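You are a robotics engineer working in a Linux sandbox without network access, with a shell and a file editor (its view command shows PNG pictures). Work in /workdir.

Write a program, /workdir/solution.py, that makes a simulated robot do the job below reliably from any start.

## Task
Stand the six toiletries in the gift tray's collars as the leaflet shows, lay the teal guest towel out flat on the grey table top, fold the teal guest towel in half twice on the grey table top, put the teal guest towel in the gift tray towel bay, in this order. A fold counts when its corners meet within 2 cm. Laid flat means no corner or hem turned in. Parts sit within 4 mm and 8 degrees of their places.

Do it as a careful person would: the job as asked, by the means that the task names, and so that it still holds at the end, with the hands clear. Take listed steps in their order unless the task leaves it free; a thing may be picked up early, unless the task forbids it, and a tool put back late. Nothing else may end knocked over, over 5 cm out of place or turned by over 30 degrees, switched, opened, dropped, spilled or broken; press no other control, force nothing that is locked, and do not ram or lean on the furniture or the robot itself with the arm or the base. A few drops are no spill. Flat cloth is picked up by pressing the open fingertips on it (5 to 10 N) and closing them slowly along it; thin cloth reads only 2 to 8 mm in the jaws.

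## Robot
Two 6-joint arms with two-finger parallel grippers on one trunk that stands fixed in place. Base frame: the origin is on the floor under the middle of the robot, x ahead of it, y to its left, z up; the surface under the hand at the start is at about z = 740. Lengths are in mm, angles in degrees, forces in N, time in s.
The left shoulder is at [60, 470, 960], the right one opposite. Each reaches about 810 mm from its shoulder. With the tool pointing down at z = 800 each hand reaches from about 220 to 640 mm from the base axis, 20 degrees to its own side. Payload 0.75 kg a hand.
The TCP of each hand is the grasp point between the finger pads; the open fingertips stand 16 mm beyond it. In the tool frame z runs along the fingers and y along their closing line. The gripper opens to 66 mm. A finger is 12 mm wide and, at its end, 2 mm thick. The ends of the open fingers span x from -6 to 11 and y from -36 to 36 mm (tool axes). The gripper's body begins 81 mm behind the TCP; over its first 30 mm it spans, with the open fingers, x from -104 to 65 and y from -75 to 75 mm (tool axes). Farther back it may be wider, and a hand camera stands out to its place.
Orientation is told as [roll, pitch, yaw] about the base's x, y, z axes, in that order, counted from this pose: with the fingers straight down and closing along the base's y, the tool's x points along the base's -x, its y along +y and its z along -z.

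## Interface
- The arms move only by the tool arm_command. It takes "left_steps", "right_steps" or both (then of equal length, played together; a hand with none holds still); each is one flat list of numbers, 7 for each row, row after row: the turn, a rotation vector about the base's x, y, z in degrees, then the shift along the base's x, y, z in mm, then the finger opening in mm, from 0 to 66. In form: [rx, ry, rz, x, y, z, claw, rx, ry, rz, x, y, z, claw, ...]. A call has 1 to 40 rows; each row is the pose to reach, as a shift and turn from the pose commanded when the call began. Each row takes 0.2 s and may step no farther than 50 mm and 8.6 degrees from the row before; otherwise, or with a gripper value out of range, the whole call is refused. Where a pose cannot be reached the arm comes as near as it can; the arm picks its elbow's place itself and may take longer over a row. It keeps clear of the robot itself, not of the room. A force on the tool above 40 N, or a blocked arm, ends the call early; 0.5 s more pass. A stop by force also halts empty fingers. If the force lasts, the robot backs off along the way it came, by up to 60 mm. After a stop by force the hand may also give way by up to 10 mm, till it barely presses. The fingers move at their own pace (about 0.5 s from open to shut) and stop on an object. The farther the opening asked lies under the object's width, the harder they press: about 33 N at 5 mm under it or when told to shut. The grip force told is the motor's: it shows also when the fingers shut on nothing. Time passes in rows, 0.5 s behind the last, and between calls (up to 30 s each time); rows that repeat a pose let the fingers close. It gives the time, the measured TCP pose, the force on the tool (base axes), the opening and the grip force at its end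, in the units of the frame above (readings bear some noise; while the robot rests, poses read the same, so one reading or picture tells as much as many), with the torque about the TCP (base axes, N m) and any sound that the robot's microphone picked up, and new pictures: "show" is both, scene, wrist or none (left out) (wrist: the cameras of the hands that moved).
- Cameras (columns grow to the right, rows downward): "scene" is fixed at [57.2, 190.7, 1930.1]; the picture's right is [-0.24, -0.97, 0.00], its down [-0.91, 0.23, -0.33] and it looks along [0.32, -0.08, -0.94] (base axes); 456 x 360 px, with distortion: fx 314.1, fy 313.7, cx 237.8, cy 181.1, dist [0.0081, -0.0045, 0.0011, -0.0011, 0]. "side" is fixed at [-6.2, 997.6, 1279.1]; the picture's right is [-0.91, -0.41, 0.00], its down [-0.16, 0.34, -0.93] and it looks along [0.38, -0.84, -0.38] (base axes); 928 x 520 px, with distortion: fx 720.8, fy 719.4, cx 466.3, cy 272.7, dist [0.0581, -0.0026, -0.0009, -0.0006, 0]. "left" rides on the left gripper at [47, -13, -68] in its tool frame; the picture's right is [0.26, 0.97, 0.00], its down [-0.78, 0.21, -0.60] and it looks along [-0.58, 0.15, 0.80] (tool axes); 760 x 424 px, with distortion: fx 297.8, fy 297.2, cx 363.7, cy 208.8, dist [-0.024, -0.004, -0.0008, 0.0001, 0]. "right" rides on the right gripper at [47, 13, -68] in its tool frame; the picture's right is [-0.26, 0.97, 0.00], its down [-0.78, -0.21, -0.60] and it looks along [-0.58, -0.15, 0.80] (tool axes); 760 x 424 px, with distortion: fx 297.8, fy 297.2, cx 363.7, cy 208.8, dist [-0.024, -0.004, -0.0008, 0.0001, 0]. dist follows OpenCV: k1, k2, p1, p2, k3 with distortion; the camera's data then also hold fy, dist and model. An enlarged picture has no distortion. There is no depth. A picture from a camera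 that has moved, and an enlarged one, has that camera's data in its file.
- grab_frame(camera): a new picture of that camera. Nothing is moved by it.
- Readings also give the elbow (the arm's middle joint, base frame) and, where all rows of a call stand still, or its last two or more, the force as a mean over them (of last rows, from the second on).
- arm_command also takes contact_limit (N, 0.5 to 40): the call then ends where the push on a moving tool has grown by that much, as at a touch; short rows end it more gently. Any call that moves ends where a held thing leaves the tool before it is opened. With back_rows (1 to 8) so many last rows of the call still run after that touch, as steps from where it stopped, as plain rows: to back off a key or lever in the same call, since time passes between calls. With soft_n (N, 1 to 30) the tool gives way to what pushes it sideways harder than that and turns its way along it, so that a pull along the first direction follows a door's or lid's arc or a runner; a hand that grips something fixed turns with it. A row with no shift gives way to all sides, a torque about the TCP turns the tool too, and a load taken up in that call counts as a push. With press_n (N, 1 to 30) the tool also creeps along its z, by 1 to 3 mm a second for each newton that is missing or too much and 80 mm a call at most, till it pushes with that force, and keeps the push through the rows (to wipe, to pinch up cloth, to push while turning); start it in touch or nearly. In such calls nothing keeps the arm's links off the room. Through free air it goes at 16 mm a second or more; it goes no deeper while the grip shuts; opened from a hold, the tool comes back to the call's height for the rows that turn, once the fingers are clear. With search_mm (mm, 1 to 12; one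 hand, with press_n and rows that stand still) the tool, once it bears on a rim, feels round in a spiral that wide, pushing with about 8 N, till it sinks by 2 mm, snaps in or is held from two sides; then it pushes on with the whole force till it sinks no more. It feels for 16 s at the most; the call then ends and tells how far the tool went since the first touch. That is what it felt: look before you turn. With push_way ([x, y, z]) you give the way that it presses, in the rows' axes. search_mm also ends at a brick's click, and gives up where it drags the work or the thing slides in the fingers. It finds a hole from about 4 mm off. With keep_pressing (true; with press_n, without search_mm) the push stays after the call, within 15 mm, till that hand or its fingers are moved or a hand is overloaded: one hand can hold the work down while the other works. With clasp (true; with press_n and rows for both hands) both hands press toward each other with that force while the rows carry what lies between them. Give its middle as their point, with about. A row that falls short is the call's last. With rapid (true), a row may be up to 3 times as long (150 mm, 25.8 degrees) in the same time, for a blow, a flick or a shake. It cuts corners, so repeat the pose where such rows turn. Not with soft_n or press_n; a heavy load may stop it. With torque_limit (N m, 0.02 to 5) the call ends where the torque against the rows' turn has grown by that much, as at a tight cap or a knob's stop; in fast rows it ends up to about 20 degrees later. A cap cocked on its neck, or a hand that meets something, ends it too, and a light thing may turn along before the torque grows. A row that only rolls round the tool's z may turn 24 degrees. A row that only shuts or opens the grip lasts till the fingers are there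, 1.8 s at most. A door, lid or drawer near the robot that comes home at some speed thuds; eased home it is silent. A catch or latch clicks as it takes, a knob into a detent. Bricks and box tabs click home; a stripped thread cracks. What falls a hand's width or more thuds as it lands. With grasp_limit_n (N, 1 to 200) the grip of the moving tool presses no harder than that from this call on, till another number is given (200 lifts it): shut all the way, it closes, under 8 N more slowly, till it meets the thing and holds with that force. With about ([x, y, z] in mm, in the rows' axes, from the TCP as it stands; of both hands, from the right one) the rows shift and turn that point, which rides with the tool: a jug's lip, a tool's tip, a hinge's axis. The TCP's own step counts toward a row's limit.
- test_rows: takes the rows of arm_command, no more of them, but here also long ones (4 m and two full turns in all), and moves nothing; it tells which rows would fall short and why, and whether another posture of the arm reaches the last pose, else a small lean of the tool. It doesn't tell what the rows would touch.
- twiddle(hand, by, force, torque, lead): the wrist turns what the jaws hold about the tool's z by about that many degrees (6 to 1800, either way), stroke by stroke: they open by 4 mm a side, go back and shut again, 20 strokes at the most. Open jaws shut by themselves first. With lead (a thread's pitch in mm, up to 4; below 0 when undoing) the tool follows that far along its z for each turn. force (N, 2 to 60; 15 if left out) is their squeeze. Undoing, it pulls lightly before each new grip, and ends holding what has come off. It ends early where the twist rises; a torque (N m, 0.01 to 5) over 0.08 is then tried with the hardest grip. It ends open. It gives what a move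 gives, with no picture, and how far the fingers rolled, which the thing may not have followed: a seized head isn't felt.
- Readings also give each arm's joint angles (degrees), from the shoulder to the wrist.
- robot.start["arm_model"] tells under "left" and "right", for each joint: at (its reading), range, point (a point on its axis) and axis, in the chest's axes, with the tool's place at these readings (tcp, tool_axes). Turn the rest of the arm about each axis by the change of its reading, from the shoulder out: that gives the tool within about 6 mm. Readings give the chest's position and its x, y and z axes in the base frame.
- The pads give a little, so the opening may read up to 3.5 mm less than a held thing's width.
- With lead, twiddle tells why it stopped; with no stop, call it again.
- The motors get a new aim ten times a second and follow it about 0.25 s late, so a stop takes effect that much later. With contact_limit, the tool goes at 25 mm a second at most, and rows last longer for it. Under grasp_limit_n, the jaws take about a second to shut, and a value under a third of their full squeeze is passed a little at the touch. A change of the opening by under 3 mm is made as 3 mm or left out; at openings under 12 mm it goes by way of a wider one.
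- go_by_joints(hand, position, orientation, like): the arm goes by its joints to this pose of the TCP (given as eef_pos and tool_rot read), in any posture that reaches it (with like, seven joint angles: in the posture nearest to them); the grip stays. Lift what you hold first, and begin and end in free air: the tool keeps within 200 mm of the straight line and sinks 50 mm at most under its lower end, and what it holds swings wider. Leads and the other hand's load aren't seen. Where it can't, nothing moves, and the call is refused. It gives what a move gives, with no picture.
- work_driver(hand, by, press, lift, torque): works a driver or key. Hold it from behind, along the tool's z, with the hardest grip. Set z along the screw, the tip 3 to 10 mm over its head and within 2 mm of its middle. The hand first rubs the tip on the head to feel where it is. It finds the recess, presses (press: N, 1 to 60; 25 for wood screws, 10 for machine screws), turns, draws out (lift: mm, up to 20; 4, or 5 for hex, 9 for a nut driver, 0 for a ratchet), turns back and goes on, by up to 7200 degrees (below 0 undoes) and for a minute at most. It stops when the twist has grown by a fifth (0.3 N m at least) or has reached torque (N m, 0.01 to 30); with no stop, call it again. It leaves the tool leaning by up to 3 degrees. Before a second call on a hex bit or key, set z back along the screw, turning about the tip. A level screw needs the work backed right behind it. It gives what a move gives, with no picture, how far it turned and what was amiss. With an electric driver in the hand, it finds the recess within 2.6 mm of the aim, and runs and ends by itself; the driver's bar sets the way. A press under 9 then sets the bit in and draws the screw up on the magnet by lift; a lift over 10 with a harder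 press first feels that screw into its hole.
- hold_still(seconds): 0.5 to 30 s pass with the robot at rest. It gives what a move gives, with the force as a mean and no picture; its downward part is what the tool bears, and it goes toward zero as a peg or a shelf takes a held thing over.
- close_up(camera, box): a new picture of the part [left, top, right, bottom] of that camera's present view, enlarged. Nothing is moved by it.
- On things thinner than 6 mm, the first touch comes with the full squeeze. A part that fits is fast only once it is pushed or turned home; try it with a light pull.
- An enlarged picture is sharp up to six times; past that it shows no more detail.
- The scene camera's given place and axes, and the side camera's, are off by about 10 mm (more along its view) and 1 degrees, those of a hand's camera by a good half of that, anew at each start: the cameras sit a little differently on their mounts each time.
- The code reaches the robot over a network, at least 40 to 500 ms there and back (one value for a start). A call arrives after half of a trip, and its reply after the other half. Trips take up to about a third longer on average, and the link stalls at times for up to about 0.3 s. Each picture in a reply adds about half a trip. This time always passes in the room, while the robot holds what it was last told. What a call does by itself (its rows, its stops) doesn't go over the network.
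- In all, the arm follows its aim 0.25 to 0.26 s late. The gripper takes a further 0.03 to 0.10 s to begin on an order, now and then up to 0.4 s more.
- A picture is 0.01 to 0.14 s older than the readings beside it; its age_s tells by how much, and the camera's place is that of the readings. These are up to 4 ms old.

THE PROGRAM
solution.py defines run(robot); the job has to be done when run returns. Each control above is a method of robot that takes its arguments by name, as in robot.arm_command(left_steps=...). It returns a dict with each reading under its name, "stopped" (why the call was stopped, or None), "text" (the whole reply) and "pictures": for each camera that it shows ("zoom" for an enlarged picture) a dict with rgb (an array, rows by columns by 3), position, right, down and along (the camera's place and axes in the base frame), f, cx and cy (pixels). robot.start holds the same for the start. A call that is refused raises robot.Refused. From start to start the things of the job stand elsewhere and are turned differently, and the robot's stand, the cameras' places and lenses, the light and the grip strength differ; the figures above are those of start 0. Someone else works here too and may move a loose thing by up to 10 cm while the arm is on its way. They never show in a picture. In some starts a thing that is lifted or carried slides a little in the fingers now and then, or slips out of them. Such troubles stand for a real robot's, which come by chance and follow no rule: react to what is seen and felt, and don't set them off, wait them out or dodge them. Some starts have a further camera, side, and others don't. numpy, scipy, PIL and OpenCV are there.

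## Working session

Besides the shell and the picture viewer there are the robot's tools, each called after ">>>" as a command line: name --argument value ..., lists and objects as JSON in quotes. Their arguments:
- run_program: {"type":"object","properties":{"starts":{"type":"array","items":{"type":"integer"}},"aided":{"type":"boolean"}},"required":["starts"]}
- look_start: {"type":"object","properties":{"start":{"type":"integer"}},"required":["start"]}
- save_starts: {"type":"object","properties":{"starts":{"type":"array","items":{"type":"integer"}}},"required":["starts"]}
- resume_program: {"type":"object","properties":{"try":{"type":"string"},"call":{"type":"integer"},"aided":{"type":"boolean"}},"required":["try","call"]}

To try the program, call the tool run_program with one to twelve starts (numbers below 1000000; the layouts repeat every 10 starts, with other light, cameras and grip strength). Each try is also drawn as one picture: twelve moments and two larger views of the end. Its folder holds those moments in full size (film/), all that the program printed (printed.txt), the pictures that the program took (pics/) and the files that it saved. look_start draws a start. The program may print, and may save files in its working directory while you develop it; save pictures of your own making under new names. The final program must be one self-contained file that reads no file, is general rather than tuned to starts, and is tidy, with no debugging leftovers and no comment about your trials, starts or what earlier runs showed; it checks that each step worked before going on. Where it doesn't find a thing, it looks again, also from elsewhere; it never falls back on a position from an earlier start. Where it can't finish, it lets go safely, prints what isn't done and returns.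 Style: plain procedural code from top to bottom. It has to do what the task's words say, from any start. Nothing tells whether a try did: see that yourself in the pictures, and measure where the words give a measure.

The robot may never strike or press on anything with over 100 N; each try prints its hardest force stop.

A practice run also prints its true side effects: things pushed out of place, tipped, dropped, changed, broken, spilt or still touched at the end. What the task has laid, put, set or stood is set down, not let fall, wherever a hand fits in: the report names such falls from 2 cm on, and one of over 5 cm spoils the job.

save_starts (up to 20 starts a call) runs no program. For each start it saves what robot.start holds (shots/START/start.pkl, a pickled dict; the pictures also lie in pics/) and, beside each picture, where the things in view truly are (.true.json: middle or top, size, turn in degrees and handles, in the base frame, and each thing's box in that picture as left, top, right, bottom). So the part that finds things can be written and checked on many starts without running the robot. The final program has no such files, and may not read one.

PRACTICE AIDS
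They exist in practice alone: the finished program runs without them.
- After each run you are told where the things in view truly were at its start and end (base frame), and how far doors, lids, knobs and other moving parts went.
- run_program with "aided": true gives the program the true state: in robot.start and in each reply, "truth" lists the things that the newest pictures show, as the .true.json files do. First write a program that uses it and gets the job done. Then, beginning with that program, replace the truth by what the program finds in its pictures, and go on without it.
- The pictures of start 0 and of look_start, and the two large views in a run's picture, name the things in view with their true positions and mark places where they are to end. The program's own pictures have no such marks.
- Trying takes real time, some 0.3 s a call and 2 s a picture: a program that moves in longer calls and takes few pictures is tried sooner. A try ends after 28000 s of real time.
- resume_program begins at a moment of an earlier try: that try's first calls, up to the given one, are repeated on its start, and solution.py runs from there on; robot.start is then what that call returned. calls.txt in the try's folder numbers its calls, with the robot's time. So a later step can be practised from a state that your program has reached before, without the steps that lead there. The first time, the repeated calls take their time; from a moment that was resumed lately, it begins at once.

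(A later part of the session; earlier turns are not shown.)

```bash
cd /workdir && cat src/d_things.py
```

```text
# ---------------------------------------------------------------- the leaflet

DRAWINGS = np.array([[-151, 214], [-50, 208], [50, 208], [151, 210], [-155, 109], [-68, 108], [27, 108],
                     [-101, 40], [102, 42]])  # the middles of the trays drawn on the page


def on_page(spots):
    """Points of the leaflet, from how far right of its middle and how far up its page they lie."""
    spots = np.asarray(spots, float)
    return np.stack([0.451 * spots[..., 1], -spots[..., 0], 0.892 * spots[..., 1]], axis=-1)


def leaflet_points():
    page = on_page(block(np.linspace(-210, 210, 22), np.linspace(0, 297, 16), (0,)))
    prop = page[np.abs(page[:, 1]) > 200] * [-0.44, 1, 1] + 193 * X
    return placed(S["leaflet"], np.r_[page, prop]) if S["leaflet"] else np.empty((0, 3))


def search_leaflet(views):
    """The pose of the leaflet's foot, found by the pattern of its drawings; None if no view shows it."""
    spots = block(np.arange(-195, 196, 15), np.arange(10, 280, 15), (0,))[:, :2]
    drawn = (np.linalg.norm((spots[:, None] - DRAWINGS) / [36, 26], axis=2) < 1).any(1)
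    points, pattern = on_page(spots), np.where(drawn, 1 / drawn.sum(), -1.5 / (~drawn).sum())
    inks = [np.where(behind_fingers(view) | hull_mask(view, tray_points(8)), np.float32(0),
                     np.clip(tint(view["rgb"], WOOD + 5, 1.0) * 25 - 0.5, 0, 1)) for view in views]
    best, top = np.array([680.0, 0, 0]), 0.0
    for steps, counts, every in (((20, 20, 8), (12, 22, 5), 3), ((5, 5, 2), (5, 5, 4), 1)):
        trials = best + block(*(step * np.arange(-count, count + 1) for step, count in zip(steps, counts)))
        scores = np.zeros(len(trials))
        for yaw in np.unique(trials[:, 2]):
            these = trials[:, 2] == yaw
            world = (trials[these] * [1, 1, 0] + TABLE * Z)[:, None] + points[::every] @ turn(Z * yaw).T
            for view, ink in zip(views, inks):
                scores[these] += every * np.nan_to_num(sample(ink, project(view, world))) @ pattern[::every]
        best, top = trials[scores.argmax()], scores.max()
    return level_pose(best) if top > 0.2 else None


# ---------------------------------------------------------------- the toiletries

def lathed(*profile):
    return np.concatenate([ring(radius, z, 36) for radius, z in profile])


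BOTTLE = dict(size=(28, 28, 86), body=lathed((13.6, 0), (14.3, 1), (14.3, 63.7), (9.8, 69.5)), label=(18, 60),
              cap=lathed((9.8, 69.5), (9.8, 84), (7.8, 86)), pale=1, grip=44)
ITEMS = {  # in its own frame each stands on the origin; pale tells a white cap from a black one
    "shower gel": dict(BOTTLE, hue=132),
    "bath foam": dict(BOTTLE, hue=215),
    "soap": dict(size=(52, 24, 70), body=block((-26.2, 26.2), (-12.2, 12.2), (0, 70)), cap=None, hue=357, grip=42),
    "body butter": dict(size=(42, 42, 41), body=lathed((19.3, 0), (21.1, 1.8), (21.1, 28)), label=(0, 0),
                        cap=lathed((21.2, 28), (21.2, 40.4), (20.6, 41)), pale=1, hue=267, grip=29, faint=True),
    "lip balm": dict(size=(18, 18, 66), body=lathed((7.7, 0), (9.3, 1.7), (9.3, 44.2)), label=(0, 0),
                     cap=lathed((9.1, 44.2), (9.1, 65), (8.1, 66)), pale=1, hue=43, grip=44),
    "bath oil": dict(size=(22, 22, 64), body=lathed((9.5, 0), (11.3, 1.8), (11.3, 45.7), (8.4, 50.8)), label=(10, 43),
                     cap=lathed((8.4, 50.8), (8.4, 63.5), (7.9, 64)), pale=-1, hue=16, grip=30)}


def item_points(name):
    item = ITEMS[name]
    return item["body"] if item["cap"] is None else np.r_[item["body"], item["cap"]]


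def colour_of(view, name, narrow):
    return tint(view["rgb"], ITEMS[name]["hue"], narrow) * (1.8 if "faint" in ITEMS[name] else 1)


def middle_of(name, pose):
    return placed(pose, Z * ITEMS[name]["size"][2] / 2)


def inside(view, points, corners, margin):
    """Which points the picture shows more than margin mm inside the outline of the corners."""
    hull = cv2.convexHull(project(view, corners).astype(np.float32))
    depths = [cv2.pointPolygonTest(hull, (float(u), float(v)), True) for u, v in project(view, points)]
    return np.array(depths) > margin * scale_at(view, points)


def item_edges(view, name, colour, light, pose):
    """The edges of the coloured body, but for where a label may be, and those of the cap."""
    item = ITEMS[name]
    body = silhouette(view, pose, item["body"], 1.5)
    tinted = np.minimum(colour, 0.06) + 0.2 * colour
    if item["cap"] is None:
        return [(tinted, 0.018, *body)]
    cap = silhouette(view, pose, item["cap"], 1.5)
    bare = ~inside(view, placed(pose, body[0]), placed(pose, item["cap"]), -0.7)
    bare &= (body[0][:, 2] <= item["label"][0]) | (body[0][:, 2] >= item["label"][1])
    framed = inside(view, placed(pose, cap[0]), placed(pose, item["body"]), 0.8)
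    free = ~inside(view, placed(pose, cap[0]), placed(pose, item["body"]), -1.0)
    return [(tinted, 0.018, *(part[bare] for part in body)), (-colour, 0.03, *(part[framed] for part in cap)),
            (item["pale"] * light, 0.08, *(part[free] for part in cap))]


def fit_item(view, name, guess, doubt, spread, hidden=False):
    """The item's pose as this view has it, and the share of its outline that bears that out."""
    blind = np.where(behind_fingers(view) | hidden, np.nan, 0).astype(np.float32)
    colour, light = colour_of(view, name, 2.0) + blind, brightness(view["rgb"]) + blind
    reaches = [r for r in (12, 8, 5, 3, 2, 1.5, 1) if r <= doubt]
    return fit_edges(view, guess, lambda pose: item_edges(view, name, colour, light, pose), reaches, spread)[:2]


def glimpses(view, name):
    """Patches of the item's colour and about its size on the table: (place, pixels), the likeliest first."""
    item = ITEMS[name]
    colour = colour_of(view, name, 2.5)
    if item["hue"] < 60:
        colour[grown(hull_mask(view, tray_points(4)), 2) & (colour < 0.22)] = 0
    if S["leaflet"]:
        colour[hull_mask(view, placed(S["leaflet"], on_page(block((-220, 220), (-8, 305), (0,)))))] = 0
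    mask = (colour > 0.04) & ~behind_fingers(view) & (view["rgb"].max(-1) > 40)
    scale = scale_at(view, on_level(view, view["size"] / 2, TABLE))
    count, labels = cv2.connectedComponents(grown(mask, min(25, 7 * scale)).astype(np.uint8))
    found = []
    for label in range(1, count):
        pixels = np.argwhere(mask & (labels == label))[:, ::-1]
        if len(pixels) < 8:
            continue
        middle, radius = cv2.minEnclosingCircle(pixels.astype(np.float32))
        place = on_level(view, middle, TABLE + item["body"][:, 2].max() / 2)
        scale = scale_at(view, place)
        mass = np.minimum(colour[pixels[:, 1], pixels[:, 0]], 0.15).sum() / scale**2
        away = min(length((place - S["arm"][hand]["shoulder"])[:2]) for hand in HANDS)
        ruled_out = any(other == name and length((place - spot)[:2]) < 25 for other, spot in S["ruled out"])
        whole = pixels.min() > 1 and (view["size"] - pixels).min() > 2 and 2 * radius / scale < 1.35 * length(item["size"])
        if place[0] > 100 and abs(place[1]) < 680 and away < 770 and mass > 4 and whole:
            found.append((mass * (0.1 if away > 700 or ruled_out else 1), at(place, TABLE), pixels))
    return [entry[1:] for entry in sorted(found, key=lambda entry: -entry[0])]


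def resting_poses(name, place):
    """The ways in which the item can stand or lie with its middle over the place."""
    size = np.array(ITEMS[name]["size"], float)
    faces = [np.eye(3), turn(Y * 90)] + [turn(X * 90)] * (name == "soap") + [turn(X * 180)] * (name == "body butter")
    for face in faces:
        spins = range(0, 180, 20) if name == "soap" else range(0, 360, 24) if abs(face[2, 2]) < 0.5 else (0,)
        for yaw in spins:
            axes = turn(Z * yaw) @ face
            yield place + Z * (np.abs(face[2]) @ size / 2) - axes[:, 2] * size[2] / 2, axes


def recognise(view, name, place, pixels):
    """The pose that best explains a patch of the item's colour, and how well it does, from 0 to 1."""
    item = ITEMS[name]
    patch = np.zeros(view["size"][::-1], np.uint8)
    cv2.fillConvexPoly(patch, cv2.convexHull(pixels.astype(np.int32)), 1)
    open_view, middle = ~behind_fingers(view), np.argwhere(patch).mean(0)[::-1]
    trials = []
    for pose in resting_poses(name, place):
        height = placed(pose, item["body"].mean(0))[2]
        for _ in range(2):
            shape = hull_mask(view, placed(pose, item["body"])) & open_view
            if shape.any():
                moves = on_level(view, [middle, np.argwhere(shape).mean(0)[::-1]], height)
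                pose = pose[0] + moves[0] - moves[1], pose[1]
        shape = hull_mask(view, placed(pose, item["body"])) & open_view
        trials.append(((shape & (patch > 0)).sum() / (shape | (patch > 0)).sum() + 0.1 * standing(pose), pose))
    poses = [pose for _, pose in sorted(trials, key=lambda trial: -trial[0])]
    fits = [fit_item(view, name, pose, 12, [0.5, 0.5, 10, 8, 8, 0.5] if standing(pose) else [1, 1, 10, 8, 8, 3])
            for pose in [pose for pose in poses if standing(pose)][:2] + [pose for pose in poses if not standing(pose)][:3]]
    return max(fits, key=lambda fit: fit[1] + 0.1 * standing(fit[0]))


def band_down(view, pose):
    """The soap's pose with its foot at the end where the carton's sides have their dark band."""
    contrast = 0.0
    for normal, depth, across in ((X, 26, 8 * Y), (-X, 26, 8 * Y), (Y, 12, 22 * X), (-Y, 12, 22 * X)):
        spots = normal * depth + np.linspace(-across, across, 9) + np.array([4 * Z, 66 * Z])[:, None]
        light = brightness(view["rgb"]) + np.where(behind_fingers(view), np.nan, 0).astype(np.float32)
        foot, head = sample(light, project(view, placed(pose, spots)))
        in_sight = unit(view["pose"][0] - middle_of("soap", pose)) @ pose[1] @ normal
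        contrast += max(in_sight - 0.3, 0) * np.median(np.nan_to_num(head - foot))
    return chain(pose, (70 * Z, turn(X * 180))) if contrast < -0.08 else pose


def markings(view, scale):
    """The fine detail of a picture of that many pixels to the mm, whatever the light."""
    image = np.log(view["rgb"] + 15).astype(np.float32)
    detail = np.tanh(8 * (cv2.GaussianBlur(image, (0, 0), 0.5 * scale) - cv2.GaussianBlur(image, (0, 0), 1.2 * scale)))
    detail[grown(behind_fingers(view), 1.5 * scale)] = np.nan
    return detail


def face_of(view, name, pose):
    """The best marked points on the side of the item that the view shows, and how they look."""
    parts = [part for part in (ITEMS[name]["cap"], ITEMS[name]["body"]) if part is not None]
    scale, eye = float(scale_at(view, middle_of(name, pose))), placed(inverse(pose), view["pose"][0])
    masks = [hull_mask(view, placed(pose, part)) for part in parts]
    free, dice, points = ~grown(~np.any(masks, axis=0), 2.5 * scale), np.random.default_rng(0), []
    for part, mask in zip(parts, masks):
        hull = ConvexHull(part)
        facets = part[hull.simplices]
        areas = np.linalg.norm(np.cross(facets[:, 1] - facets[:, 0], facets[:, 2] - facets[:, 0]), axis=1)
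        drawn = dice.choice(len(facets), int(areas.sum() / 3), p=areas / areas.sum())
        spots = np.einsum("ij,ijk->ik", dice.dirichlet((1, 1, 1), len(drawn)), facets[drawn])
        u, v = np.clip(np.round(project(view, placed(pose, spots))).astype(int), 0, view["size"] - 1).T
        points.append(spots[(np.sum(unit(eye - spots) * hull.equations[drawn, :3], 1) > 0.1) & free[v, u]])
        free &= ~mask
    points = np.concatenate(points + [np.zeros((1, 3))])
    looks = np.nan_to_num(sample(markings(view, scale), project(view, placed(pose, points))[None])[0])
    best = np.argsort(-np.abs(looks).sum(1))[:500]
    return points[best], looks[best]


def track_face(view, name, guess, face, hand_at):
    """The pose of a held item that may have slid or turned between the pads, and how well its face matches."""
    points, looks = face
    image = markings(view, float(scale_at(view, middle_of(name, guess))))
    pivot, across = hand_at[0] - 6 * hand_at[1][:, 2], hand_at[1][:, 1]

    def slid(angle, aside, up):
        axes = turn(across * angle)
        return pivot + axes @ (guess[0] - pivot) + aside * np.cross(across, Z) + up * Z, axes @ guess[1]

    best = np.zeros(3)
    for steps, counts in (((2, 1, 1), (10, 5, 24)), ((0.5, 0.25, 0.25), (5, 6, 6))):
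        trials = best + block(*(step * np.arange(-count, count + 1) for step, count in zip(steps, counts)))
        now = np.nan_to_num(sample(image, project(view, np.array([placed(slid(*trial), points) for trial in trials]))))
        match = (now * looks).sum((1, 2)) / np.sqrt(np.square(now).sum((1, 2)) * np.square(looks).sum() + 1e-9)
        index = (match - np.minimum(np.linalg.norm(trials * [0.03, 0.04, 0.004], axis=1), 0.25)).argmax()
        best = trials[index]
    return slid(*best), match[index]


def standing(pose):
    return pose[1][2, 2] > 0.95


# ---------------------------------------------------------------- the towel, seen from above

TEAL = 172
MAP_LOW, MAP_HIGH = np.array([80.0, -700]), np.array([860.0, 640])


def towel_map(views, z, cell):
    """Which cells of the level z show the towel in all the views that see them."""
    layers = []
    for view in views:
        teal = tint(view["rgb"], TEAL, 2.0)
        blind = behind_fingers(view) if view["name"] in HANDS else (view["rgb"].max(-1) < 75) & (teal < 0.03)
        layers.append(from_above(view, np.where(blind, np.nan, teal), MAP_LOW, MAP_HIGH, z, cell))
    cloth = np.nan_to_num(np.fmin.reduce(layers)) > 0.035
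    count, labels, stats, _ = cv2.connectedComponentsWithStats(cloth.astype(np.uint8))
    return labels == 1 + stats[1:, cv2.CC_STAT_AREA].argmax() if count > 1 else cloth
```

```bash
cd /workdir && cat src/g_items.py
```

```text
# ---------------------------------------------------------------- handling the toiletries

FEELERS = np.array([[0, 0, 0], [-1.8, 0, 0], [1.8, 0, 0], [0, 1.5, 0], [0, -1.5, 0], [0, 0, 0], [-3.4, 0, 0],
                    [3.4, 0, 0], [-1.8, 1.3, 0], [1.8, -1.3, 0], [-1.8, -1.3, 0], [1.8, 1.3, 0]])  # aims after a miss


def span(name, pose, axes):
    """The item's width between the fingers of a hand with these axes."""
    return float(np.ptp(item_points(name) @ pose[1].T @ axes[:, 1]))


def gape(name, pose, axes):
    return min(66.0, span(name, pose, axes) + 26)


def hover(name, pose, hand_at):
    """The pose from which the hand comes down on the item, and sees it."""
    point, axes = hand_at
    clear = max(placed(pose, item_points(name))[:, 2].max() + 20, TABLE + 85)
    return point - unit(axes[:, 2] - Z) * (clear - point[2]) / -unit(axes[:, 2] - Z)[2] + 12 * axes[:, 0], axes


def reach_cost(hand, name, pose, hand_at, points):
    """How awkward it is for the open hand to be on the item like this; None if it cannot be."""
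    spare = min(slack(hand, hand_at), slack(hand, hover(name, pose, hand_at)))
    if spare < 3 or min(trunk_gap(hand, hand_at), trunk_gap(hand, hover(name, pose, hand_at))) < -10:
        return None
    boxes = hand_boxes(None, gape(name, pose, hand_at[1]))
    room = min(clearance(here, boxes, points) for here in (hand_at, hover(name, pose, hand_at)))
    if room < 3 or clearance(hand_at, [(boxes[0][0], PALM)], S["heap"]) < 3:
        return None
    failures = sum(length(step_between(hand_at, other)) < 25 for other in S["failed poses"])
    return (abs(read_joints(hand, hand_at)[5]) / 60 + max(0, 25 - room) / 5 + max(0, 15 - spare) / 6 + 6 * failures
            + max(0, 15 - clearance(hand_at, boxes, S["heap"])) / 5 + max(0, 15 - trunk_gap(hand, hand_at)) / 8)


def by_towel(name, pose):
    return (np.linalg.norm((S["heap"] - pose[0])[:, :2], axis=1) < ITEMS[name]["size"][0] / 2 + 30).any()


def grasps(hand, name, pose):
    """The poses in which the hand can take the item, as (cost, pose), the best first."""
    item, options = ITEMS[name], []
    if abs(pose[1][2, 2]) > 0.9:
        yaws = [(yaw, 0) for yaw in range(0, 360, 15)]
        if name == "soap":
            yaws = [(bearing(pose[1][:, 0]) + yaw, 7 * bool(yaw % 180)) for yaw in range(0, 360, 90)]
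        height = min(item["size"][2] - 12, 55) if by_towel(name, pose) else item["grip"]
        pad = middle_of(name, pose) + Z * (height + 6 - item["size"][2] / 2)
        tilts = ((20, 0), (8, 1), (32, 1.5)) if pose[1][2, 2] > 0 else ((45, 0), (30, 2))
        options = [(pad, attitude(yaw, tilt), cost + more) for yaw, more in yaws for tilt, cost in tilts]
    else:
        pad, head = placed(pose, Z * max(0.62 * item["size"][2], 33)), bearing(pose[1][:, 2])
        pad[2] = max(pad[2], placed(pose, item_points(name))[:, 2].min() + 12)
        options = [(pad, attitude(head + about, tilt), cost) for about, tilt, cost in
                   ((180, 45, 0), (0, -35, 0), (0, -25, 3), (180, 20, 12), (180, 0, 12), (0, 0, 12), (0, 20, 12))]
    found, points = [], obstacles(name, heap=False)
    for pad, axes, extra in options:
        hand_at = pad + 6 * axes[:, 2], axes
        cost = reach_cost(hand, name, pose, hand_at, points)
        if cost is not None:
            found.append((cost + extra, hand_at))
    return sorted(found, key=lambda entry: entry[0])


def around(name, pose, margin):
    half = np.array(ITEMS[name]["size"]) / 2 + margin
    return placed(pose, block((-half[0], half[0]), (-half[1], half[1]), (-margin / 2, 2 * half[2] - margin)))


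def hidden_by_items(view, but):
    """The pixels that items nearer to the camera than the one named may hide."""
    mask, eye = np.zeros(view["size"][::-1], bool), view["pose"][0]
    for name, pose in S["item"].items():
        in_front = but is None or length(pose[0] - eye) < length(S["item"][but][0] - eye)
        if name != but and in_front and ((around(name, pose, 0) - eye) @ view["pose"][1][:, 2]).max() > 30:
            mask |= grown(hull_mask(view, placed(pose, item_points(name))), 2 * scale_at(view, pose[0]))
    return mask


def examine(hand, name):
    """Look closely at the item where it is thought to be, or else around; tells whether it was made out."""
    known = S["item"][name]
    view = look(hand, around(name, known, 22))
    pose, share = fit_item(view, name, known, 8, [0.5, 0.5, 10, 8, 8, 2] if standing(known) else [3, 3, 10, 8, 8, 4],
                           hidden_by_items(view, name))
    if share < 0.55:
        view = look(hand)
        for lift in (0, 18, 36):
            if share < 0.55:
                fits = [recognise(view, name, place + lift * Z, pixels) for place, pixels in glimpses(view, name)[:2]]
                pose, share = max(fits + [(pose, share)], key=lambda fit: fit[1] - 0.003 * abs(fit[0][0][2] - TABLE))
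    if share > 0.25:
        S["item"][name] = band_down(view, pose) if name == "soap" else pose
    return share > 0.45


def feel_grip(hand, view):
    """Measure in the view how the held item now sits in the fingers; tells whether it was made out."""
    (name, grip), (face, hand_in_view) = S["held"][hand], S["face"]
    here = chain(view["pose"], hand_in_view)
    pose, match = track_face(view, name, chain(here, grip), face, here)
    if match > 0.35:
        S["held"][hand] = name, chain(inverse(here), pose)
        S["item"][name] = pose
    return match > 0.35


def still_holding(hand):
    """Whether the item is still between the fingers; if not, it is noted as lost."""
    name, grip = S["held"][hand]
    S["item"][name] = chain(hand_pose(hand), grip)
    if abs(opening(hand) + 1.5 - span(name, grip, np.eye(3))) < 6:
        return True
    del S["held"][hand]
    del S["item"][name]
    set_claws({hand: 66})
    return False


def upright(pose):
    return pose[0], turn(Z * bearing(pose[1][:, 0]))


def squared(name, grip):
    """The item's pose in the hand once the pads have squared and centred it."""
    up = unit(grip[1][:, 2] * [1, 0, 1])
    broadside = name == "soap" and abs(grip[1][1, 0]) > 0.7
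    return (middle_of(name, grip) * [1, 0, 1] - up * ITEMS[name]["size"][2] / 2,
            np.c_[np.cross(Y, up), Y, up] @ turn(Z * 90 * broadside))


def approach(hand, name):
    """Hover over the item until it is where it was thought to be; gives the pose to take it in, or None."""
    for _ in range(4):
        options = grasps(hand, name, S["item"][name])
        if not options:
            return None
        aimed_at, goal = S["item"][name], options[0][1]
        S["arm"][hand]["claw"] = gape(name, aimed_at, goal[1])
        travel(hand, hover(name, aimed_at, goal), pace=40)
        if length(hand_pose(hand)[0] - hover(name, aimed_at, goal)[0]) > 20:
            S["failed poses"].append(goal)
        seen = examine(hand, name)
        change = step_between(aimed_at, S["item"][name])
        like = [option for _, option in grasps(hand, name, S["item"][name])
                if length(turn_of(option[1] @ goal[1].T)) < 16]
        if seen and like and length(change[3:]) < 12 and length(change[:2]) < 10:
            return min(like, key=lambda option: length(turn_of(option[1] @ goal[1].T)))
    S["ruled out"].append((name, middle_of(name, S["item"].pop(name))))
    return None


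def pick(hand, name):
    """Take the item and lift it a little; tells whether the hand has it."""
    goal = approach(hand, name)
    if goal is None:
        return False
    settle({hand: hover(name, S["item"][name], goal)}, within=3)
    stopped = go(hand, goal, pace=14)
    settle({hand: goal}, within=2.5)
    pose, share = fit_item(look(hand, around(name, S["item"][name], 15)), name, S["item"][name], 5, [0.3, 0.3, 5, 4, 4, 1])
    off = (middle_of(name, pose) - middle_of(name, S["item"][name])) @ goal[1]
    if stopped or length(hand_pose(hand)[0] - goal[0]) > 7:
        S["failed poses"].append(goal)
    elif share > 0.35 and abs(off[0]) < 3.5 and abs(off[1]) < 6:
        gaping = S["arm"][hand]["claw"]
        set_claws({hand: 0}, rows=7)
        here = hand_pose(hand)
        grip = squared(name, chain(inverse(here), upright(pose) if standing(pose) else pose))
        with_cloth = opening(hand) > span(name, grip, np.eye(3)) - 0.6
        if not (with_cloth and by_towel(name, pose)):
            view, S["held"][hand] = look(hand), (name, grip)
            S["face"] = face_of(view, name, chain(here, grip)), chain(inverse(view["pose"]), here)
            go(hand, shifted(hand, 35 * Z), pace=18)
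            return still_holding(hand)
        S["failed poses"].append(goal)
        set_claws({hand: gaping}, rows=4)
    go(hand, hover(name, pose, hand_pose(hand)), pace=20)
    return False


def let_go(hand):
    """Open the fingers and draw them off the item."""
    name, grip = S["held"].pop(hand)
    here = hand_pose(hand)
    pose = S["item"][name] = chain(here, grip)
    set_claws({hand: min(66, opening(hand) + 17)}, rows=4)
    go(hand, hover(name, pose, here), pace=20)


def carry(hand, item_goal):
    """Take the held item to the pose; tells whether it is still held."""
    travel(hand, chain(item_goal, inverse(S["held"][hand][1])), pace=30)
    return still_holding(hand)


def free_spots(name, radius):
    """Bare places on the table, those first that both hands reach well and that have room around them."""
    near = S["tray"][0][0] - TRAY_HALF
    spots = block(np.arange(near + 10, near + 330, 15), np.arange(-300, 450, 15), (TABLE,))
    taken = np.r_[obstacles(name), placed(S["tray"], block(*[np.arange(-120, 121, 40)] * 2, (0,)))]
    room = np.array([np.linalg.norm(taken[:, :2] - spot[:2], axis=1).min() for spot in spots])
    reach = np.max([np.linalg.norm((spots - S["arm"][hand]["shoulder"])[:, :2], axis=1) for hand in HANDS], axis=0)
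    merit = np.minimum(room, 70) - 0.6 * np.maximum(reach - 590, 0) - 0.5 * np.maximum(max(near + 40, 290) - spots[:, 0], 0)
    return [spots[i] for i in np.argsort(-merit) if room[i] > radius + 14]


def set_down(hand):
    """Stand the held item on the table, or else lay it there, in such a way that the right hand can take it."""
    name, grip = S["held"][hand]
    points, best = obstacles(name, heap=False), (np.inf, None)
    stands_at = bearing(-grip[1][::-2, 2])
    tilts = [(wrap(stands_at + more), 15 * bool(more)) for more in (0, 90, -90) if abs(wrap(stands_at + more)) < 80]
    for rank, spot in enumerate(free_spots(name, ITEMS[name]["size"][0 if abs(stands_at) < 50 else 2] / 2)[::2]):
        if best[0] < 3 + rank / 3:
            break
        for tilt, extra in tilts:
            onward = None
            for yaw in range(0, 360, 15):
                axes = attitude(yaw, tilt) @ grip[1]
                pose = spot - at(middle_of(name, (0, axes)), (item_points(name) @ axes[2]).min()), axes
                cost = reach_cost(hand, name, pose, chain(pose, inverse(grip)), points)
                if cost is not None and cost + extra + rank / 3 < best[0]:
                    if onward is None or name == "soap" or extra:
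                        onward = min([entry[0] for entry in grasps("right", name, pose)] + [30])
                    best = min(best, (cost + extra + onward + rank / 3, pose), key=lambda entry: entry[0])
    if best[1] is None:
        raise GiveUp("there is no room to set the %s down" % name)
    point, axes = best[1]
    if not carry(hand, (point + 40 * Z, axes)):
        return
    feel_grip(hand, look(hand))
    for height in (30, 21, 13, 5, -2):
        if go(hand, chain((point + height * Z, axes), inverse(S["held"][hand][1])), pace=5) or force(hand)[2] > 9:
            break
    if still_holding(hand):
        let_go(hand)
        S["item"][name] = at(S["item"][name][0], point[2]), axes


def collar_pose(name, height=0.0):
    """The pose of an item that stands in its collar, or that high over it."""
    return chain(S["tray"], (np.array([COLLAR_ROW, COLLARS[S["collar"][name]][0], TRAY_FLOOR + height]), turn(Z * 90)))


def firm(firmness):
    """Whether a fit fixes the tray both along the table's x and along its y."""
    return np.diag(np.linalg.inv(firmness + np.diag([4] * 3 + [0.04] * 3)))[3:5].max() < 0.9


def follow_tray(view, doubt, firmly=False):
    """Take the tray's pose from the view; tells whether it was made out, and if asked, firmly both ways."""
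    hidden = hidden_by_items(view, None) | grown(tint(view["rgb"], TEAL, 2.0) > 0.06, 3)
    best = fit_tray(view, S["tray"], 0, hidden)
    for shift in (0 * Y, 6 * Y, -6 * Y, 14 * Y, -14 * Y):
        if best[1] < 0.88:
            other = fit_tray(view, chain(S["tray"], (shift, np.eye(3))), doubt, hidden)
            best = other if other[1] > best[1] + 0.04 and (firm(other[2]) or not shift.any()) else best
    pose, share, firmness = best
    if share < 0.58 or (firmly and not firm(firmness)):
        return False
    S["tray"] = pose
    S["item"].update({name: collar_pose(name) for name in S["packed"]})
    return True


def regain_tray():
    """Find the tray again from high above."""
    for yaw, aside in ((30, 0), (-20, 110), (70, -110), (10, -110), (50, 110)):
        axes = attitude(yaw, -5)
        travel("right", pose_to_see("right", S["tray"][0] + aside * axes[:, 1], axes, 440), pace=30)
        if "right" in S["held"] and not still_holding("right"):
            return
        view, last = look("right"), S["tray"]
        for guess in (last, search_tray(view) or last):
            S["tray"] = guess[0], turn(Z * wrap(bearing(guess[1][:, 0]) - bearing(last[1][:, 0]), 90)) @ last[1]
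            if follow_tray(view, 30, firmly=True):
                return
        S["tray"] = last
    raise GiveUp("the gift tray is no longer to be seen")


def sight_collar(hand):
    """Hold the item beside its collar and measure the tray; gives the view, or None if the item was lost."""
    name = S["held"][hand][0]
    for _ in range(3):
        for aside, firmly in (((20, -30, 0), True), ((35, -75, 0), True), ((-5, -50, 0), True), ((-45, -60, 20), True),
                              ((-30, 0, 0), False)):
            point, axes = collar_pose(name, 48)
            pose = point + S["tray"][1] @ aside, axes
            if clearance(chain(pose, inverse(S["held"][hand][1])), hand_boxes(hand, opening(hand)), obstacles()) > 3:
                if not carry(hand, pose):
                    return None
                view = look(hand)
                if follow_tray(view, 8, firmly):
                    return view
        regain_tray()
        if hand not in S["held"]:
            return None
    raise GiveUp("the collar of the %s cannot be seen" % name)


def lower_into_collar(hand, aside):
    """Bring the held item straight down into its collar, or back up if it meets the rim; tells whether it is in."""
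    name, grip = S["held"][hand]

    def over_rim(height):
        return chain(chain(collar_pose(name, COLLAR_RIM - TRAY_FLOOR + height), (aside, np.eye(3))), inverse(grip))

    for _ in range(5):
        settle({hand: over_rim(12)}, within=1.2)
        go(hand, over_rim(5), pace=4)
        if length((chain(hand_pose(hand), grip)[0] - chain(over_rim(5), grip)[0])[:2]) < 1.2:
            break
    free = max(force(hand)[2], 2)
    for height, lag, push in ((-5, 4, 3.5), (-11, 4.5, 5), (TRAY_FLOOR - COLLAR_RIM - 1, 7, 40)):
        go(hand, over_rim(height), pace=4)
        if hand_pose(hand)[0][2] - over_rim(height)[0][2] > lag or force(hand)[2] > free + push:
            go(hand, over_rim(20), pace=10)
            return False
    return True


def insert(hand):
    """Stand the held item in its collar, or else back on the table."""
    name, as_picked = S["held"][hand]
    for _ in range(7):
        view = sight_collar(hand)
        if view is None:
            return
        if not feel_grip(hand, view) or length(step_between(as_picked, S["held"][hand][1])[:3]) > 5:
            break
        go(hand, chain(collar_pose(name, 34), inverse(S["held"][hand][1])), pace=12)
        view, tray = look(hand), S["tray"]
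        if not still_holding(hand):
            return
        feel_grip(hand, view)
        if not follow_tray(view, 3) or length(S["tray"][0] - tray[0]) > 5:
            continue
        S["tray"] = nudged(tray, step_between(tray, S["tray"]) / 2)
        home = lower_into_collar(hand, FEELERS[S["misses"].count(name) % len(FEELERS)])
        if not still_holding(hand):
            return
        if home:
            let_go(hand)
            return
        S["misses"].append(name)
    set_down(hand)


def seated(view, name):
    """Whether the view shows the item standing in its collar."""
    place = collar_pose(name)
    collar = placed(place, np.r_[ITEMS[name]["body"] * [1.4, 1.4, 0], ITEMS[name]["body"] * [1.4, 1.4, 0] + 19 * Z])
    hidden = hull_mask(view, collar) | hull_mask(view, placed(S["tray"], block((DIVIDER + 4,), (-140, 140), (0, 31))))
    pose, share = fit_item(view, name, place, 3, [1.5, 1.5, 2, 2, 2, 2], hidden)
    top = Z * ITEMS[name]["size"][2]
    return share > 0.4 and length(placed(pose, top) - placed(place, top)) < 5


def check_collars(names):
    """Look at the row of collars from over the towel bay, and note which of these items stand in theirs."""
    doubtful = list(names)
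    for yaw, distance in ((15, 210), (-15, 240), (35, 190)):
        middle = np.mean([collar_pose(name, 30)[0] for name in doubtful], axis=0)
        axes = attitude(bearing(S["tray"][1][:, 0]) + yaw, 5)
        travel("right", raised(pose_to_see("right", middle, axes, distance), TABLE + 120), pace=30)
        view = look("right")
        if not follow_tray(view, 8):
            regain_tray()
            continue
        doubtful = [name for name in doubtful if not seated(look("right", around(name, collar_pose(name), 15)), name)]
        if not doubtful:
            break
    for name in names:
        if name in S["packed"]:
            S["packed"].remove(name)
        if name not in doubtful:
            S["packed"].append(name)
            S["item"][name] = collar_pose(name)


def search_item(name):
    """Look for a lost item from ever new standpoints."""
    first = 2 * len(S["ruled out"])
    for number in range(first, first + 10):
        park(HANDS[1 - number % 2])
        note_items([overview(HANDS[number % 2], number // 2)], [name])
        if name in S["item"]:
            return
    raise GiveUp("the %s is nowhere to be seen" % name)


def pack(name):
    """Bring one toiletry into its collar, by way of the table's middle if the right hand cannot reach it."""
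    for _ in range(12):
        if name not in S["item"]:
            search_item(name)
        pose = S["item"][name]
        costs = {hand: min([entry[0] for entry in grasps(hand, name, pose)] + [np.inf]) for hand in HANDS}
        hand = "right" if costs["right"] < min(costs["left"] + 5, np.inf) else "left"
        if costs[hand] == np.inf:
            S["ruled out"].append((name, middle_of(name, S["item"].pop(name))))
            continue
        if hand == "left":
            park("right")
        else:
            view = overview("left")
            note_items([view], [other for other in ITEMS if other not in S["packed"] and other != name])
        if not pick(hand, name):
            continue
        if hand == "left" or not standing(S["item"][name]) or opening(hand) > 46:
            set_down(hand)
            continue
        insert(hand)
        if name in S["item"] and length(S["item"][name][0] - collar_pose(name)[0]) < 15:
            check_collars([name])
            if name in S["packed"]:
                return
    raise GiveUp("the %s could not be stood in its collar" % name)
```

```bash
cd /workdir && cat exp/f1.py exp/ab.py exp/dev_tail.py res.sh; cat exp/r1.py exp/r2.py
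```

```text
import re
LIMIT=4200
class Late(Exception): pass
def elapsed(): return time.time()-S['robot'].t0
def CC(): return tc(False)[S['order']]
def spread():
    C=tc(False)[:,:2]; return round(float(np.linalg.norm(C[:,None]-C,axis=2).max()),1)
def plies(tag):
    C=CC(); o=S.get('ABCD',[0,1,2,3]); log('RES'+tag,'spread',spread(),'ABCD',(C[o]-at(C.mean(0),TABLE)).round().astype(int).tolist(),C.mean(0)[:2].round().tolist(),[(h[0],hand_pose(h)[0].round().tolist(),opening(h)) for h in HANDS if hand_pose(h)[0][2]<TABLE+230])
def wrapf(name,after=None,before=None):
    G=globals(); f=G[name]
    def w(*a,**k):
        if before: before(*a,**k)
        r=f(*a,**k)
        if after: after(r,*a,**k)
        return r
    G[name]=w
def caller(n=0):
    f=sys._getframe(1)
    while f.f_code.co_name in('w','together_','gathered'): f=f.f_back
    return f.f_code.co_name
PICS=[False]
def pict(tag,hand):
    if PICS[0]:
        p=hand_pose(hand)[0]; tc(); c=true("towel")["centre"]; side(tag,((c[0]-110,c[0]+110),(c[1]-120,c[1]+120),(TABLE,p[2]+20)))
    else: tc()
def spy_all():
    spy_cloth()
    def late(*a,**k):
        if elapsed()>LIMIT and S['towel steps']==0: raise Late()
    wrapf('survey_towel',before=late); wrapf('pick',before=late)
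    def rig(r):
        log('tray',S['tray'][0],tpose('tray'))
        for h in HANDS: log(h,S['arm'][h]['offsets'],S['camera'][h]['error'])
    wrapf('learn_the_rig',rig); wrapf('read_leaflet',lambda r:log('COLLAR',S['collar'],S['robot'].n))
    wrapf('pack',before=lambda n:(log('=====',n),mark()))
    wrapf('check_collars',lambda r,names:log('CHECK',names,[n in S['packed'] for n in names]))
    wrapf('find_table_edges',lambda r:log('EDGES',S['near edge'],S['left edge'],'tray',S['tray'][0],tpose('tray')))
    def flat(r,**k):
        C=tc(False); order=S['order']=[np.linalg.norm(C-h['ends'][0]['point'],axis=1).argmin() for h in r[1]]
        log('RES0',S['robot'].n,round(elapsed()),true('towel').get('lies_open'),C[order].round().astype(int).tolist()); dump()
    wrapf('lay_flat',flat,lambda **k:log('===== flatten',k))
    for n in ('fold_once','fold_again','put_in','lies_in_bay','take_crease','scoop'): wrapf(n,lambda r,*a,n=n:log('RESULT',n,r,S['robot'].n,round(elapsed())))
    def folded(r,loop,folds):
        ex=np.sort(cv2.minAreaRect(loop[:,:2].astype(np.float32))[1])-[146,351/folds]; C=CC()[:,:2]; KEEP[-1].update(tag='F%d'%folds,order=S['order'])
        log('FOLDED',folds,r,ex,round(area_of(loop)*2*folds,2),bool(oblong(loop)))
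        if folds==1:
            z=CC()[:,2]; S['ABCD']=[2,1,0,3] if z[2]+z[3]>z[0]+z[1] else [1,2,3,0]
            log('RES1 far-near',C[3]-C[0],C[2]-C[1],'z',CC()[:,2].round())
        else: plies('2')
        dump()
    wrapf('lies_folded',folded)
    wrapf('drape',before=lambda t,paths:log('   plan',t[0],bearing(t[1][:,0]),[[round(np.degrees(np.arcsin(abs(q[1][2,1])))) for q in p[5:]] for p in paths.values()]))
    def gathered(r,s,p):
        who=caller(2); log('   GATHER',who,p,r,[(h[0],opening(h)) for h in s])
        if who=='take_crease':
            C=CC(); log('   pinch-mid',[(h[0],(hand_pose(h)[0]-(C[S['ABCD'][::3]].mean(0) if len(s)==1 else C[[0,3] if h=='left' else [1,2]].mean(0)))[:2]) for h in s])
        if who=='scoop': pict('scooped','right'); plies('scooped')
    wrapf('gather',gathered); wrapf('come_down',before=lambda g,*a:S.update(aim=dict(g)))
    wrapf('touch_cloth',lambda r,g,sp,gape,n:n==4 and (pict('down','right'),plies('down')))
    wrapf('gather',before=lambda s,p:p==8 and S.get('towel steps')==3 and (pict('rolled','right'),plies('rolled')))
    def leaving(hands,ahead):
        if len(hands)==1: pict('laid',list(hands)[0]); plies('laid')
    wrapf('leave_crease',before=leaving)
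    def bay(r):
        plies('3'); tt=true('tray'); log('BAY',r,placed(inverse(S['tray']),CC()).round().tolist(),placed(inverse(S['tray']),np.array(true('towel')['centre'])),S['tray'][0],tpose('tray')); mark()
    wrapf('lies_in_bay',bay)
    G=globals(); tg=together
    def together_(*st,**k):
        if caller(2)=='drape' and len(st[0])==1 and len(st)>5:
            tc(); plies('hang')
            if PICS[0]==2:
                for a,b in ((0,2),(2,4),(4,6)): tg(*st[a:b],**k); pict('s%d'%b,'left'); plies('s%d'%b)
                st=st[6:]
        if caller(2)=='put_in':
            ys=np.array([placed(inverse(S['tray']),q['right'][0])[1] for q in st]); k0=0
            for y in (260,120,10):
                k1=int((ys>y).sum()); tg(*st[k0:k1],**k); k0=k1; pict('y%d'%y,'right'); plies('y%d'%y)
            st=st[k0:]
        tg(*st,**k)
    G['together']=together_
real_run=run
def run(robot):
    robot=Proxy(robot); spy_all()
    try: real_run(robot)
    except Late: log('LATE')
    except Exception: log(traceback.format_exc()); print('failed')
    log('END',robot.n,round(elapsed())); dump(); save_state('state.pkl')

run_=run
def run(robot):
    import os
    os.makedirs('/tmp/ab73',exist_ok=True); i=0
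    while True:
        try: os.mkdir('/tmp/ab73/%d'%i); break
        except FileExistsError: i+=1
    G=globals(); G['TOWARD_HEMS']=(10.,20.)[i%2]; G['SCOOP_ASIDE']=(0.,20.,10.)[i//4%3]
    if i//2%2: G['RAMP']=[(150,90),(20,90),(-40,45)]
    log('VARIANT',i,TOWARD_HEMS,SCOOP_ASIDE,RAMP); run_(robot)


# ======== development only
import pickle, time, traceback, sys
np.set_printoptions(suppress=True, linewidth=200, precision=1)
TRUE = {}
NAMES={'bath foam':'small bath foam bottle','soap':'rose soap carton','shower gel':'small shower gel bottle','bath oil':'bath oil vial','lip balm':'lip balm stick','body butter':'body butter jar','towel':'teal guest towel','tray':'gift tray','leaflet':'gift set leaflet'}
def log(*a):
    with open('log.txt','a') as f: f.write(' '.join(str(x) for x in a)+'\n')
def true(name): return TRUE.get(NAMES.get(name,name))
class Proxy:
    def __init__(s,robot):
        s.r=robot; s.start=robot.start; s.Refused=robot.Refused; s.n=0; s.t0=time.time(); s.note(robot.start)
    def note(s,r):
        for t in r.get('truth') or []: TRUE[t['name']]=t
    def __getattr__(s,k):
        def call(**a):
            r=getattr(s.r,k)(**a); s.n+=1; s.note(r)
            f=sys._getframe(1); chain_=[]
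            while f and len(chain_)<5 and f.f_code.co_name!='run': chain_.append(f.f_code.co_name); f=f.f_back
            who='<'.join(c for c in chain_ if c not in('command','go','<dictcomp>','<listcomp>'))
            if k=='arm_command':
                S['reply']=r
                log(f"#{s.n} t={r['time']:.0f} real={time.time()-s.t0:.0f} {who}",*[f"{h[0]} n={len(a[h+'_steps'])//7} {hand_pose(h)[0]} F={force(h)} o={opening(h)} g={r[h+'_grip_force']}" for h in HANDS if h+'_steps' in a],{x:y for x,y in a.items() if 'steps' not in x} or '',r['stopped'] or '',[l[:200] for l in r['text'].splitlines() if 'short' in l] or '',[l for l in r['text'].splitlines() if 'sound' in l.lower() or 'heard' in l.lower()] or '')
            else: log(f"#{s.n} {k} {a.get('camera','')} {who}")
            return r
        return call
KEEP=[]
def keep(tag,view,**more):
    KEEP.append(dict({k:v for k,v in view.items() if k not in('rgb','raw')},tag=tag,u8=np.clip(view['raw'],0,255).astype(np.uint8),truth=dict(TRUE),n=S['robot'].n,**more))
def dump():
    pickle.dump((KEEP,{k:v for k,v in S.items() if k not in('robot','reply')}),open('keep.pkl','wb'))
def save_state(name):
    pickle.dump(dict({k:v for k,v in S.items() if k not in('robot','reply')},reply={k:v for k,v in S['reply'].items() if k!='pictures'}),open(name,'wb'))
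def tpose(name):
    t=true(name); return np.r_[t['centre'],t['yaw'],t['tilt']] if t else None
def spy():
    G=globals(); fi,ft=fit_item,fit_tray
    def fit_item_(view,name,guess,doubt,spread,hidden=False):
        p,share=fi(view,name,guess,doubt,spread,hidden); who=sys._getframe(1).f_code.co_name
        if who not in('recognise','<listcomp>'):
            t=tpose(name)
            log(f'   fit {name} {who} share={share:.2f} step={step_between(guess,p)} mid={middle_of(name,p)} tilt={np.degrees(np.arccos(min(1,p[1][2,2]))):.1f} true={t}')
            keep(who,view,item=name,guess=guess,fit=p,share=share,held=dict(S['held']),tray=S['tray'],items=dict(S['item']),args=(doubt,spread))
        return p,share
    def fit_tray_(view,guess,doubt,hidden=False):
        r=ft(view,guess,doubt,hidden); who=sys._getframe(1).f_code.co_name
        if who=='follow_tray': log(f'   tray share={r[1]:.2f} step={step_between(guess,r[0])} at={r[0][0]} {turn_of(r[0][1])} true={tpose("tray")}')
        return r
    tf=track_face
    def track_face_(view,name,guess,face,hand_at):
        p,m=tf(view,name,guess,face,hand_at); t=tpose(name); tt=true('tray')
        rel=placed(inverse(S['tray']),middle_of(name,p))-placed(inverse((at(tt['centre'],TABLE),turn(Z*(tt['yaw']+90)))),t[:3])
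        log(f'   track {name} match={m:.2f} step={step_between(guess,p)} err_rel_tray={rel} true={t}')
        keep('track',view,item=name,guess=guess,fit=p,share=m,held=dict(S['held']),tray=S['tray'],items=dict(S['item']),face=face)
        return p,m
    G['fit_item'],G['fit_tray'],G['track_face']=fit_item_,fit_tray_,track_face_
def begin(robot):
    set_up_arms(robot); set_up_cameras(robot)
    S.update(leaflet=None,item={},heap=np.empty((0,3)),packed=[],collar={n:n for n in ITEMS}); S['ruled out']=[]; S['failed poses']=[]; S['misses']=[]
    learn_balance(view_of('scene',robot.start['pictures']['scene']))
    learn_the_rig()
    log('tray',S['tray'][0],tpose('tray'))
    for h in HANDS: log(h,S['arm'][h]['offsets'],S['camera'][h]['error'])
    take_stock()
    try: read_leaflet(); log('COLLAR',S['collar'],S['robot'].n)
    except GiveUp: log('COLLAR unread')
    log('leaflet',S['leaflet'] and (placed(S['leaflet'],96.5*X),bearing(S['leaflet'][1][:,0])-90),tpose('leaflet'))
    for n,p in S['item'].items(): log(n,middle_of(n,p),round(bearing(p[1][:,0])),standing(p),tpose(n))
import glob
def resume(robot):
    r=robot.start
    for f in sorted(glob.glob('/workdir/runs/*/state*.pkl'),reverse=True):
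        try: s=pickle.load(open(f,'rb'))
        except Exception: continue
        p=s.get('reply',{})
        if abs(p.get('time',-9)-r['time'])<1.2 and all(length(np.array(p[h+'_eef_pos'])-r.get(h+'_eef_pos',p[h+'_eef_pos']))<3 for h in HANDS):
            S.update(s); S.update(robot=robot,reply=r if 'left_eef_pos' in r else p); robot.n=s.get('calls',0) or int(open(f.rsplit('/',1)[0]+'/calls.txt').read().splitlines()[-1].split()[0]); log('resumed',f); return
    raise RuntimeError('no state')
def mark(tag=''):
    S['calls']=S['robot'].n; save_state(f'state_{S["calls"]}.pkl'); log('MARK',tag,S['calls'])
def tc(fresh=True):
    if fresh: S['robot'].grab_frame(camera='scene')
    t=true('towel'); return np.array(t['own_corners'],float)
def snap(tag,cam='scene'):
    v=look(cam,block((170,640),(-260,330),(TABLE,)) if cam=='scene' else None); keep(tag,v); t=true('towel')
    log('SNAP',tag,np.array(t['own_corners']).round().astype(int).tolist(),'open',t.get('lies_open'),'top',t.get('top_z')); return v
def side(tag,box=((180,560),(-80,330),(TABLE,TABLE+140))):
    if 'side' not in S['camera']:
        p=S['robot'].grab_frame(camera='side')['pictures']['side']
        S['camera']['side']=dict(given=camera_pose(p),error=np.zeros(6),lens=lens_of(p),balance=np.ones(3))
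    v=look('side',block(*box)); keep(tag,v); t=true('towel')
    log('SNAP',tag,np.array(t['own_corners']).round().astype(int).tolist(),'open',t.get('lies_open'),'top',t.get('top_z')); return v
def shown(tag,views,loop):
    if not views: log("SHOW none"); return
    t=true('towel'); C=np.array(t['own_corners'],float); V=vertices(loop)
    KEEP.append(dict(tag=tag,map=[np.nan_to_num(from_above(v,np.where(behind_fingers(v)[...,None],np.float32(0),v['rgb']),(130,-330),(700,370),TABLE+3,1.5)).clip(0,255).astype(np.uint8) for v in views],loop=loop,V=V,C=C,n=S['robot'].n,towel=S['towel'],views=[dict({k:x for k,x in v.items() if k not in('rgb','raw')},u8=np.clip(v['raw'],0,255).astype(np.uint8)) for v in views]))
    log('SHOW',tag,C.round().astype(int).tolist(),'open',t.get('lies_open'),'top',t.get('top_z'),'hems',[(round(h['length']),round(h['bulge'])) for h in hems_of(loop)])
def show(tag):
    views,loop=survey_towel(); KEEP[-1]['tag']=tag; return views,loop,vertices(loop)
def spy_cloth():
    G=globals(); sv=sight_vertex; lk=look; last={}; S.setdefault('laid',0)
    def look_(*a): last['v']=lk(*a); return last['v']
    def sight_vertex_(hand,vertex,*a):
        p=sv(hand,vertex,*a); C=tc(False); log('   sight',hand,vertex['point'],'->',p,'true',C[np.linalg.norm(C-vertex['point'],axis=1).argmin()])
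        if CLOSE: keep('sight',last['v'],sets=[((vertex['point'] if p is None else p)+vertex['rim']+3*Z,(0,255,255))])
        return p
    su,pn,hg,tt,la=survey_towel,pinch,hang,take_tail,lift_abreast
    def survey_(*a):
        r=su(*a); shown('',*r); mark(); return r
    def pinch_0(goals,*a):
        log('   hold',[(h[0],p[0][:2].round().tolist(),round(bearing(-p[1][:,0])),round(np.degrees(np.arccos(-p[1][2,2])))) for h,p in goals.items()])
        if KEEP and 'map' in KEEP[-1] and 'hold' not in KEEP[-1]: KEEP[-1]['hold']=[p[0] for p in goals.values()]; KEEP[-1]['who']=[h[0].upper() for h in goals]
        return pn(goals,*a)
    def hang_(hand):
        r=hg(hand); C=tc(False); p=hand_pose(hand)[0]; keep('hang %d'%r,last['v'])
        log('   hang',hand,r,'true',round(p[2]-C[:,2].min()),'from corners',np.linalg.norm(C-p,axis=1).round(),opening(hand)); return r
    def take_tail_(hand):
        v=lk(hand); keep('tail',v); return tt(hand)
    def lift_(*a):
        r=la(*a); C=tc(); log('   lifted',a,r,[np.linalg.norm(C-hand_pose(h)[0],axis=1).round().tolist() for h in HANDS]); return r
    G['look'],G['sight_vertex'],G['survey_towel'],G['pinch'],G['hang'],G['take_tail'],G['lift_abreast']=look_,sight_vertex_,survey_,pinch_0,hang_,take_tail_,lift_
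CLOSE=False
#!/bin/bash
grep -E "${2:-RES|EDGES|FOLDED|BAY|CHECK.*False|pinch-mid|GATHER|plan|Error|short|Trace|END|stopped|LATE}" runs/$1/log.txt | sed 's/np.float[0-9]*//g; s/array//g' | cut -c1-${3:-220}
def run(robot):
    robot=Proxy(robot); resume(robot); spy_all(); PICS[0]=True
    S['towel steps']=0; S['heap']=np.array([S['towel']])
    try:
        pack_towel()
        for name in ITEMS: check_collars([name])
        stand_clear()
    except Exception: log(traceback.format_exc()); print('failed')
    log('END',robot.n); dump(); save_state('state.pkl')
def run(robot):
    robot=Proxy(robot); resume(robot); spy_all(); PICS[0]=True
    S.update({'towel steps':2,'near edge':228.,'left edge':748.})
    try:
        views=[look(h) for h in HANDS]; loop=outline_of(towel_map(views,TABLE+PLY,2.0),MAP_LOW,2.0); KEEP.append({})
        lies_folded(loop,1); fold_again(loop); S['towel steps']=3
        loop=survey_towel(4)[1]; lies_folded(loop,2); put_in(loop); lies_in_bay()
    except Exception: log(traceback.format_exc()); print('failed')
    log('END',robot.n); dump(); save_state('state.pkl')
```

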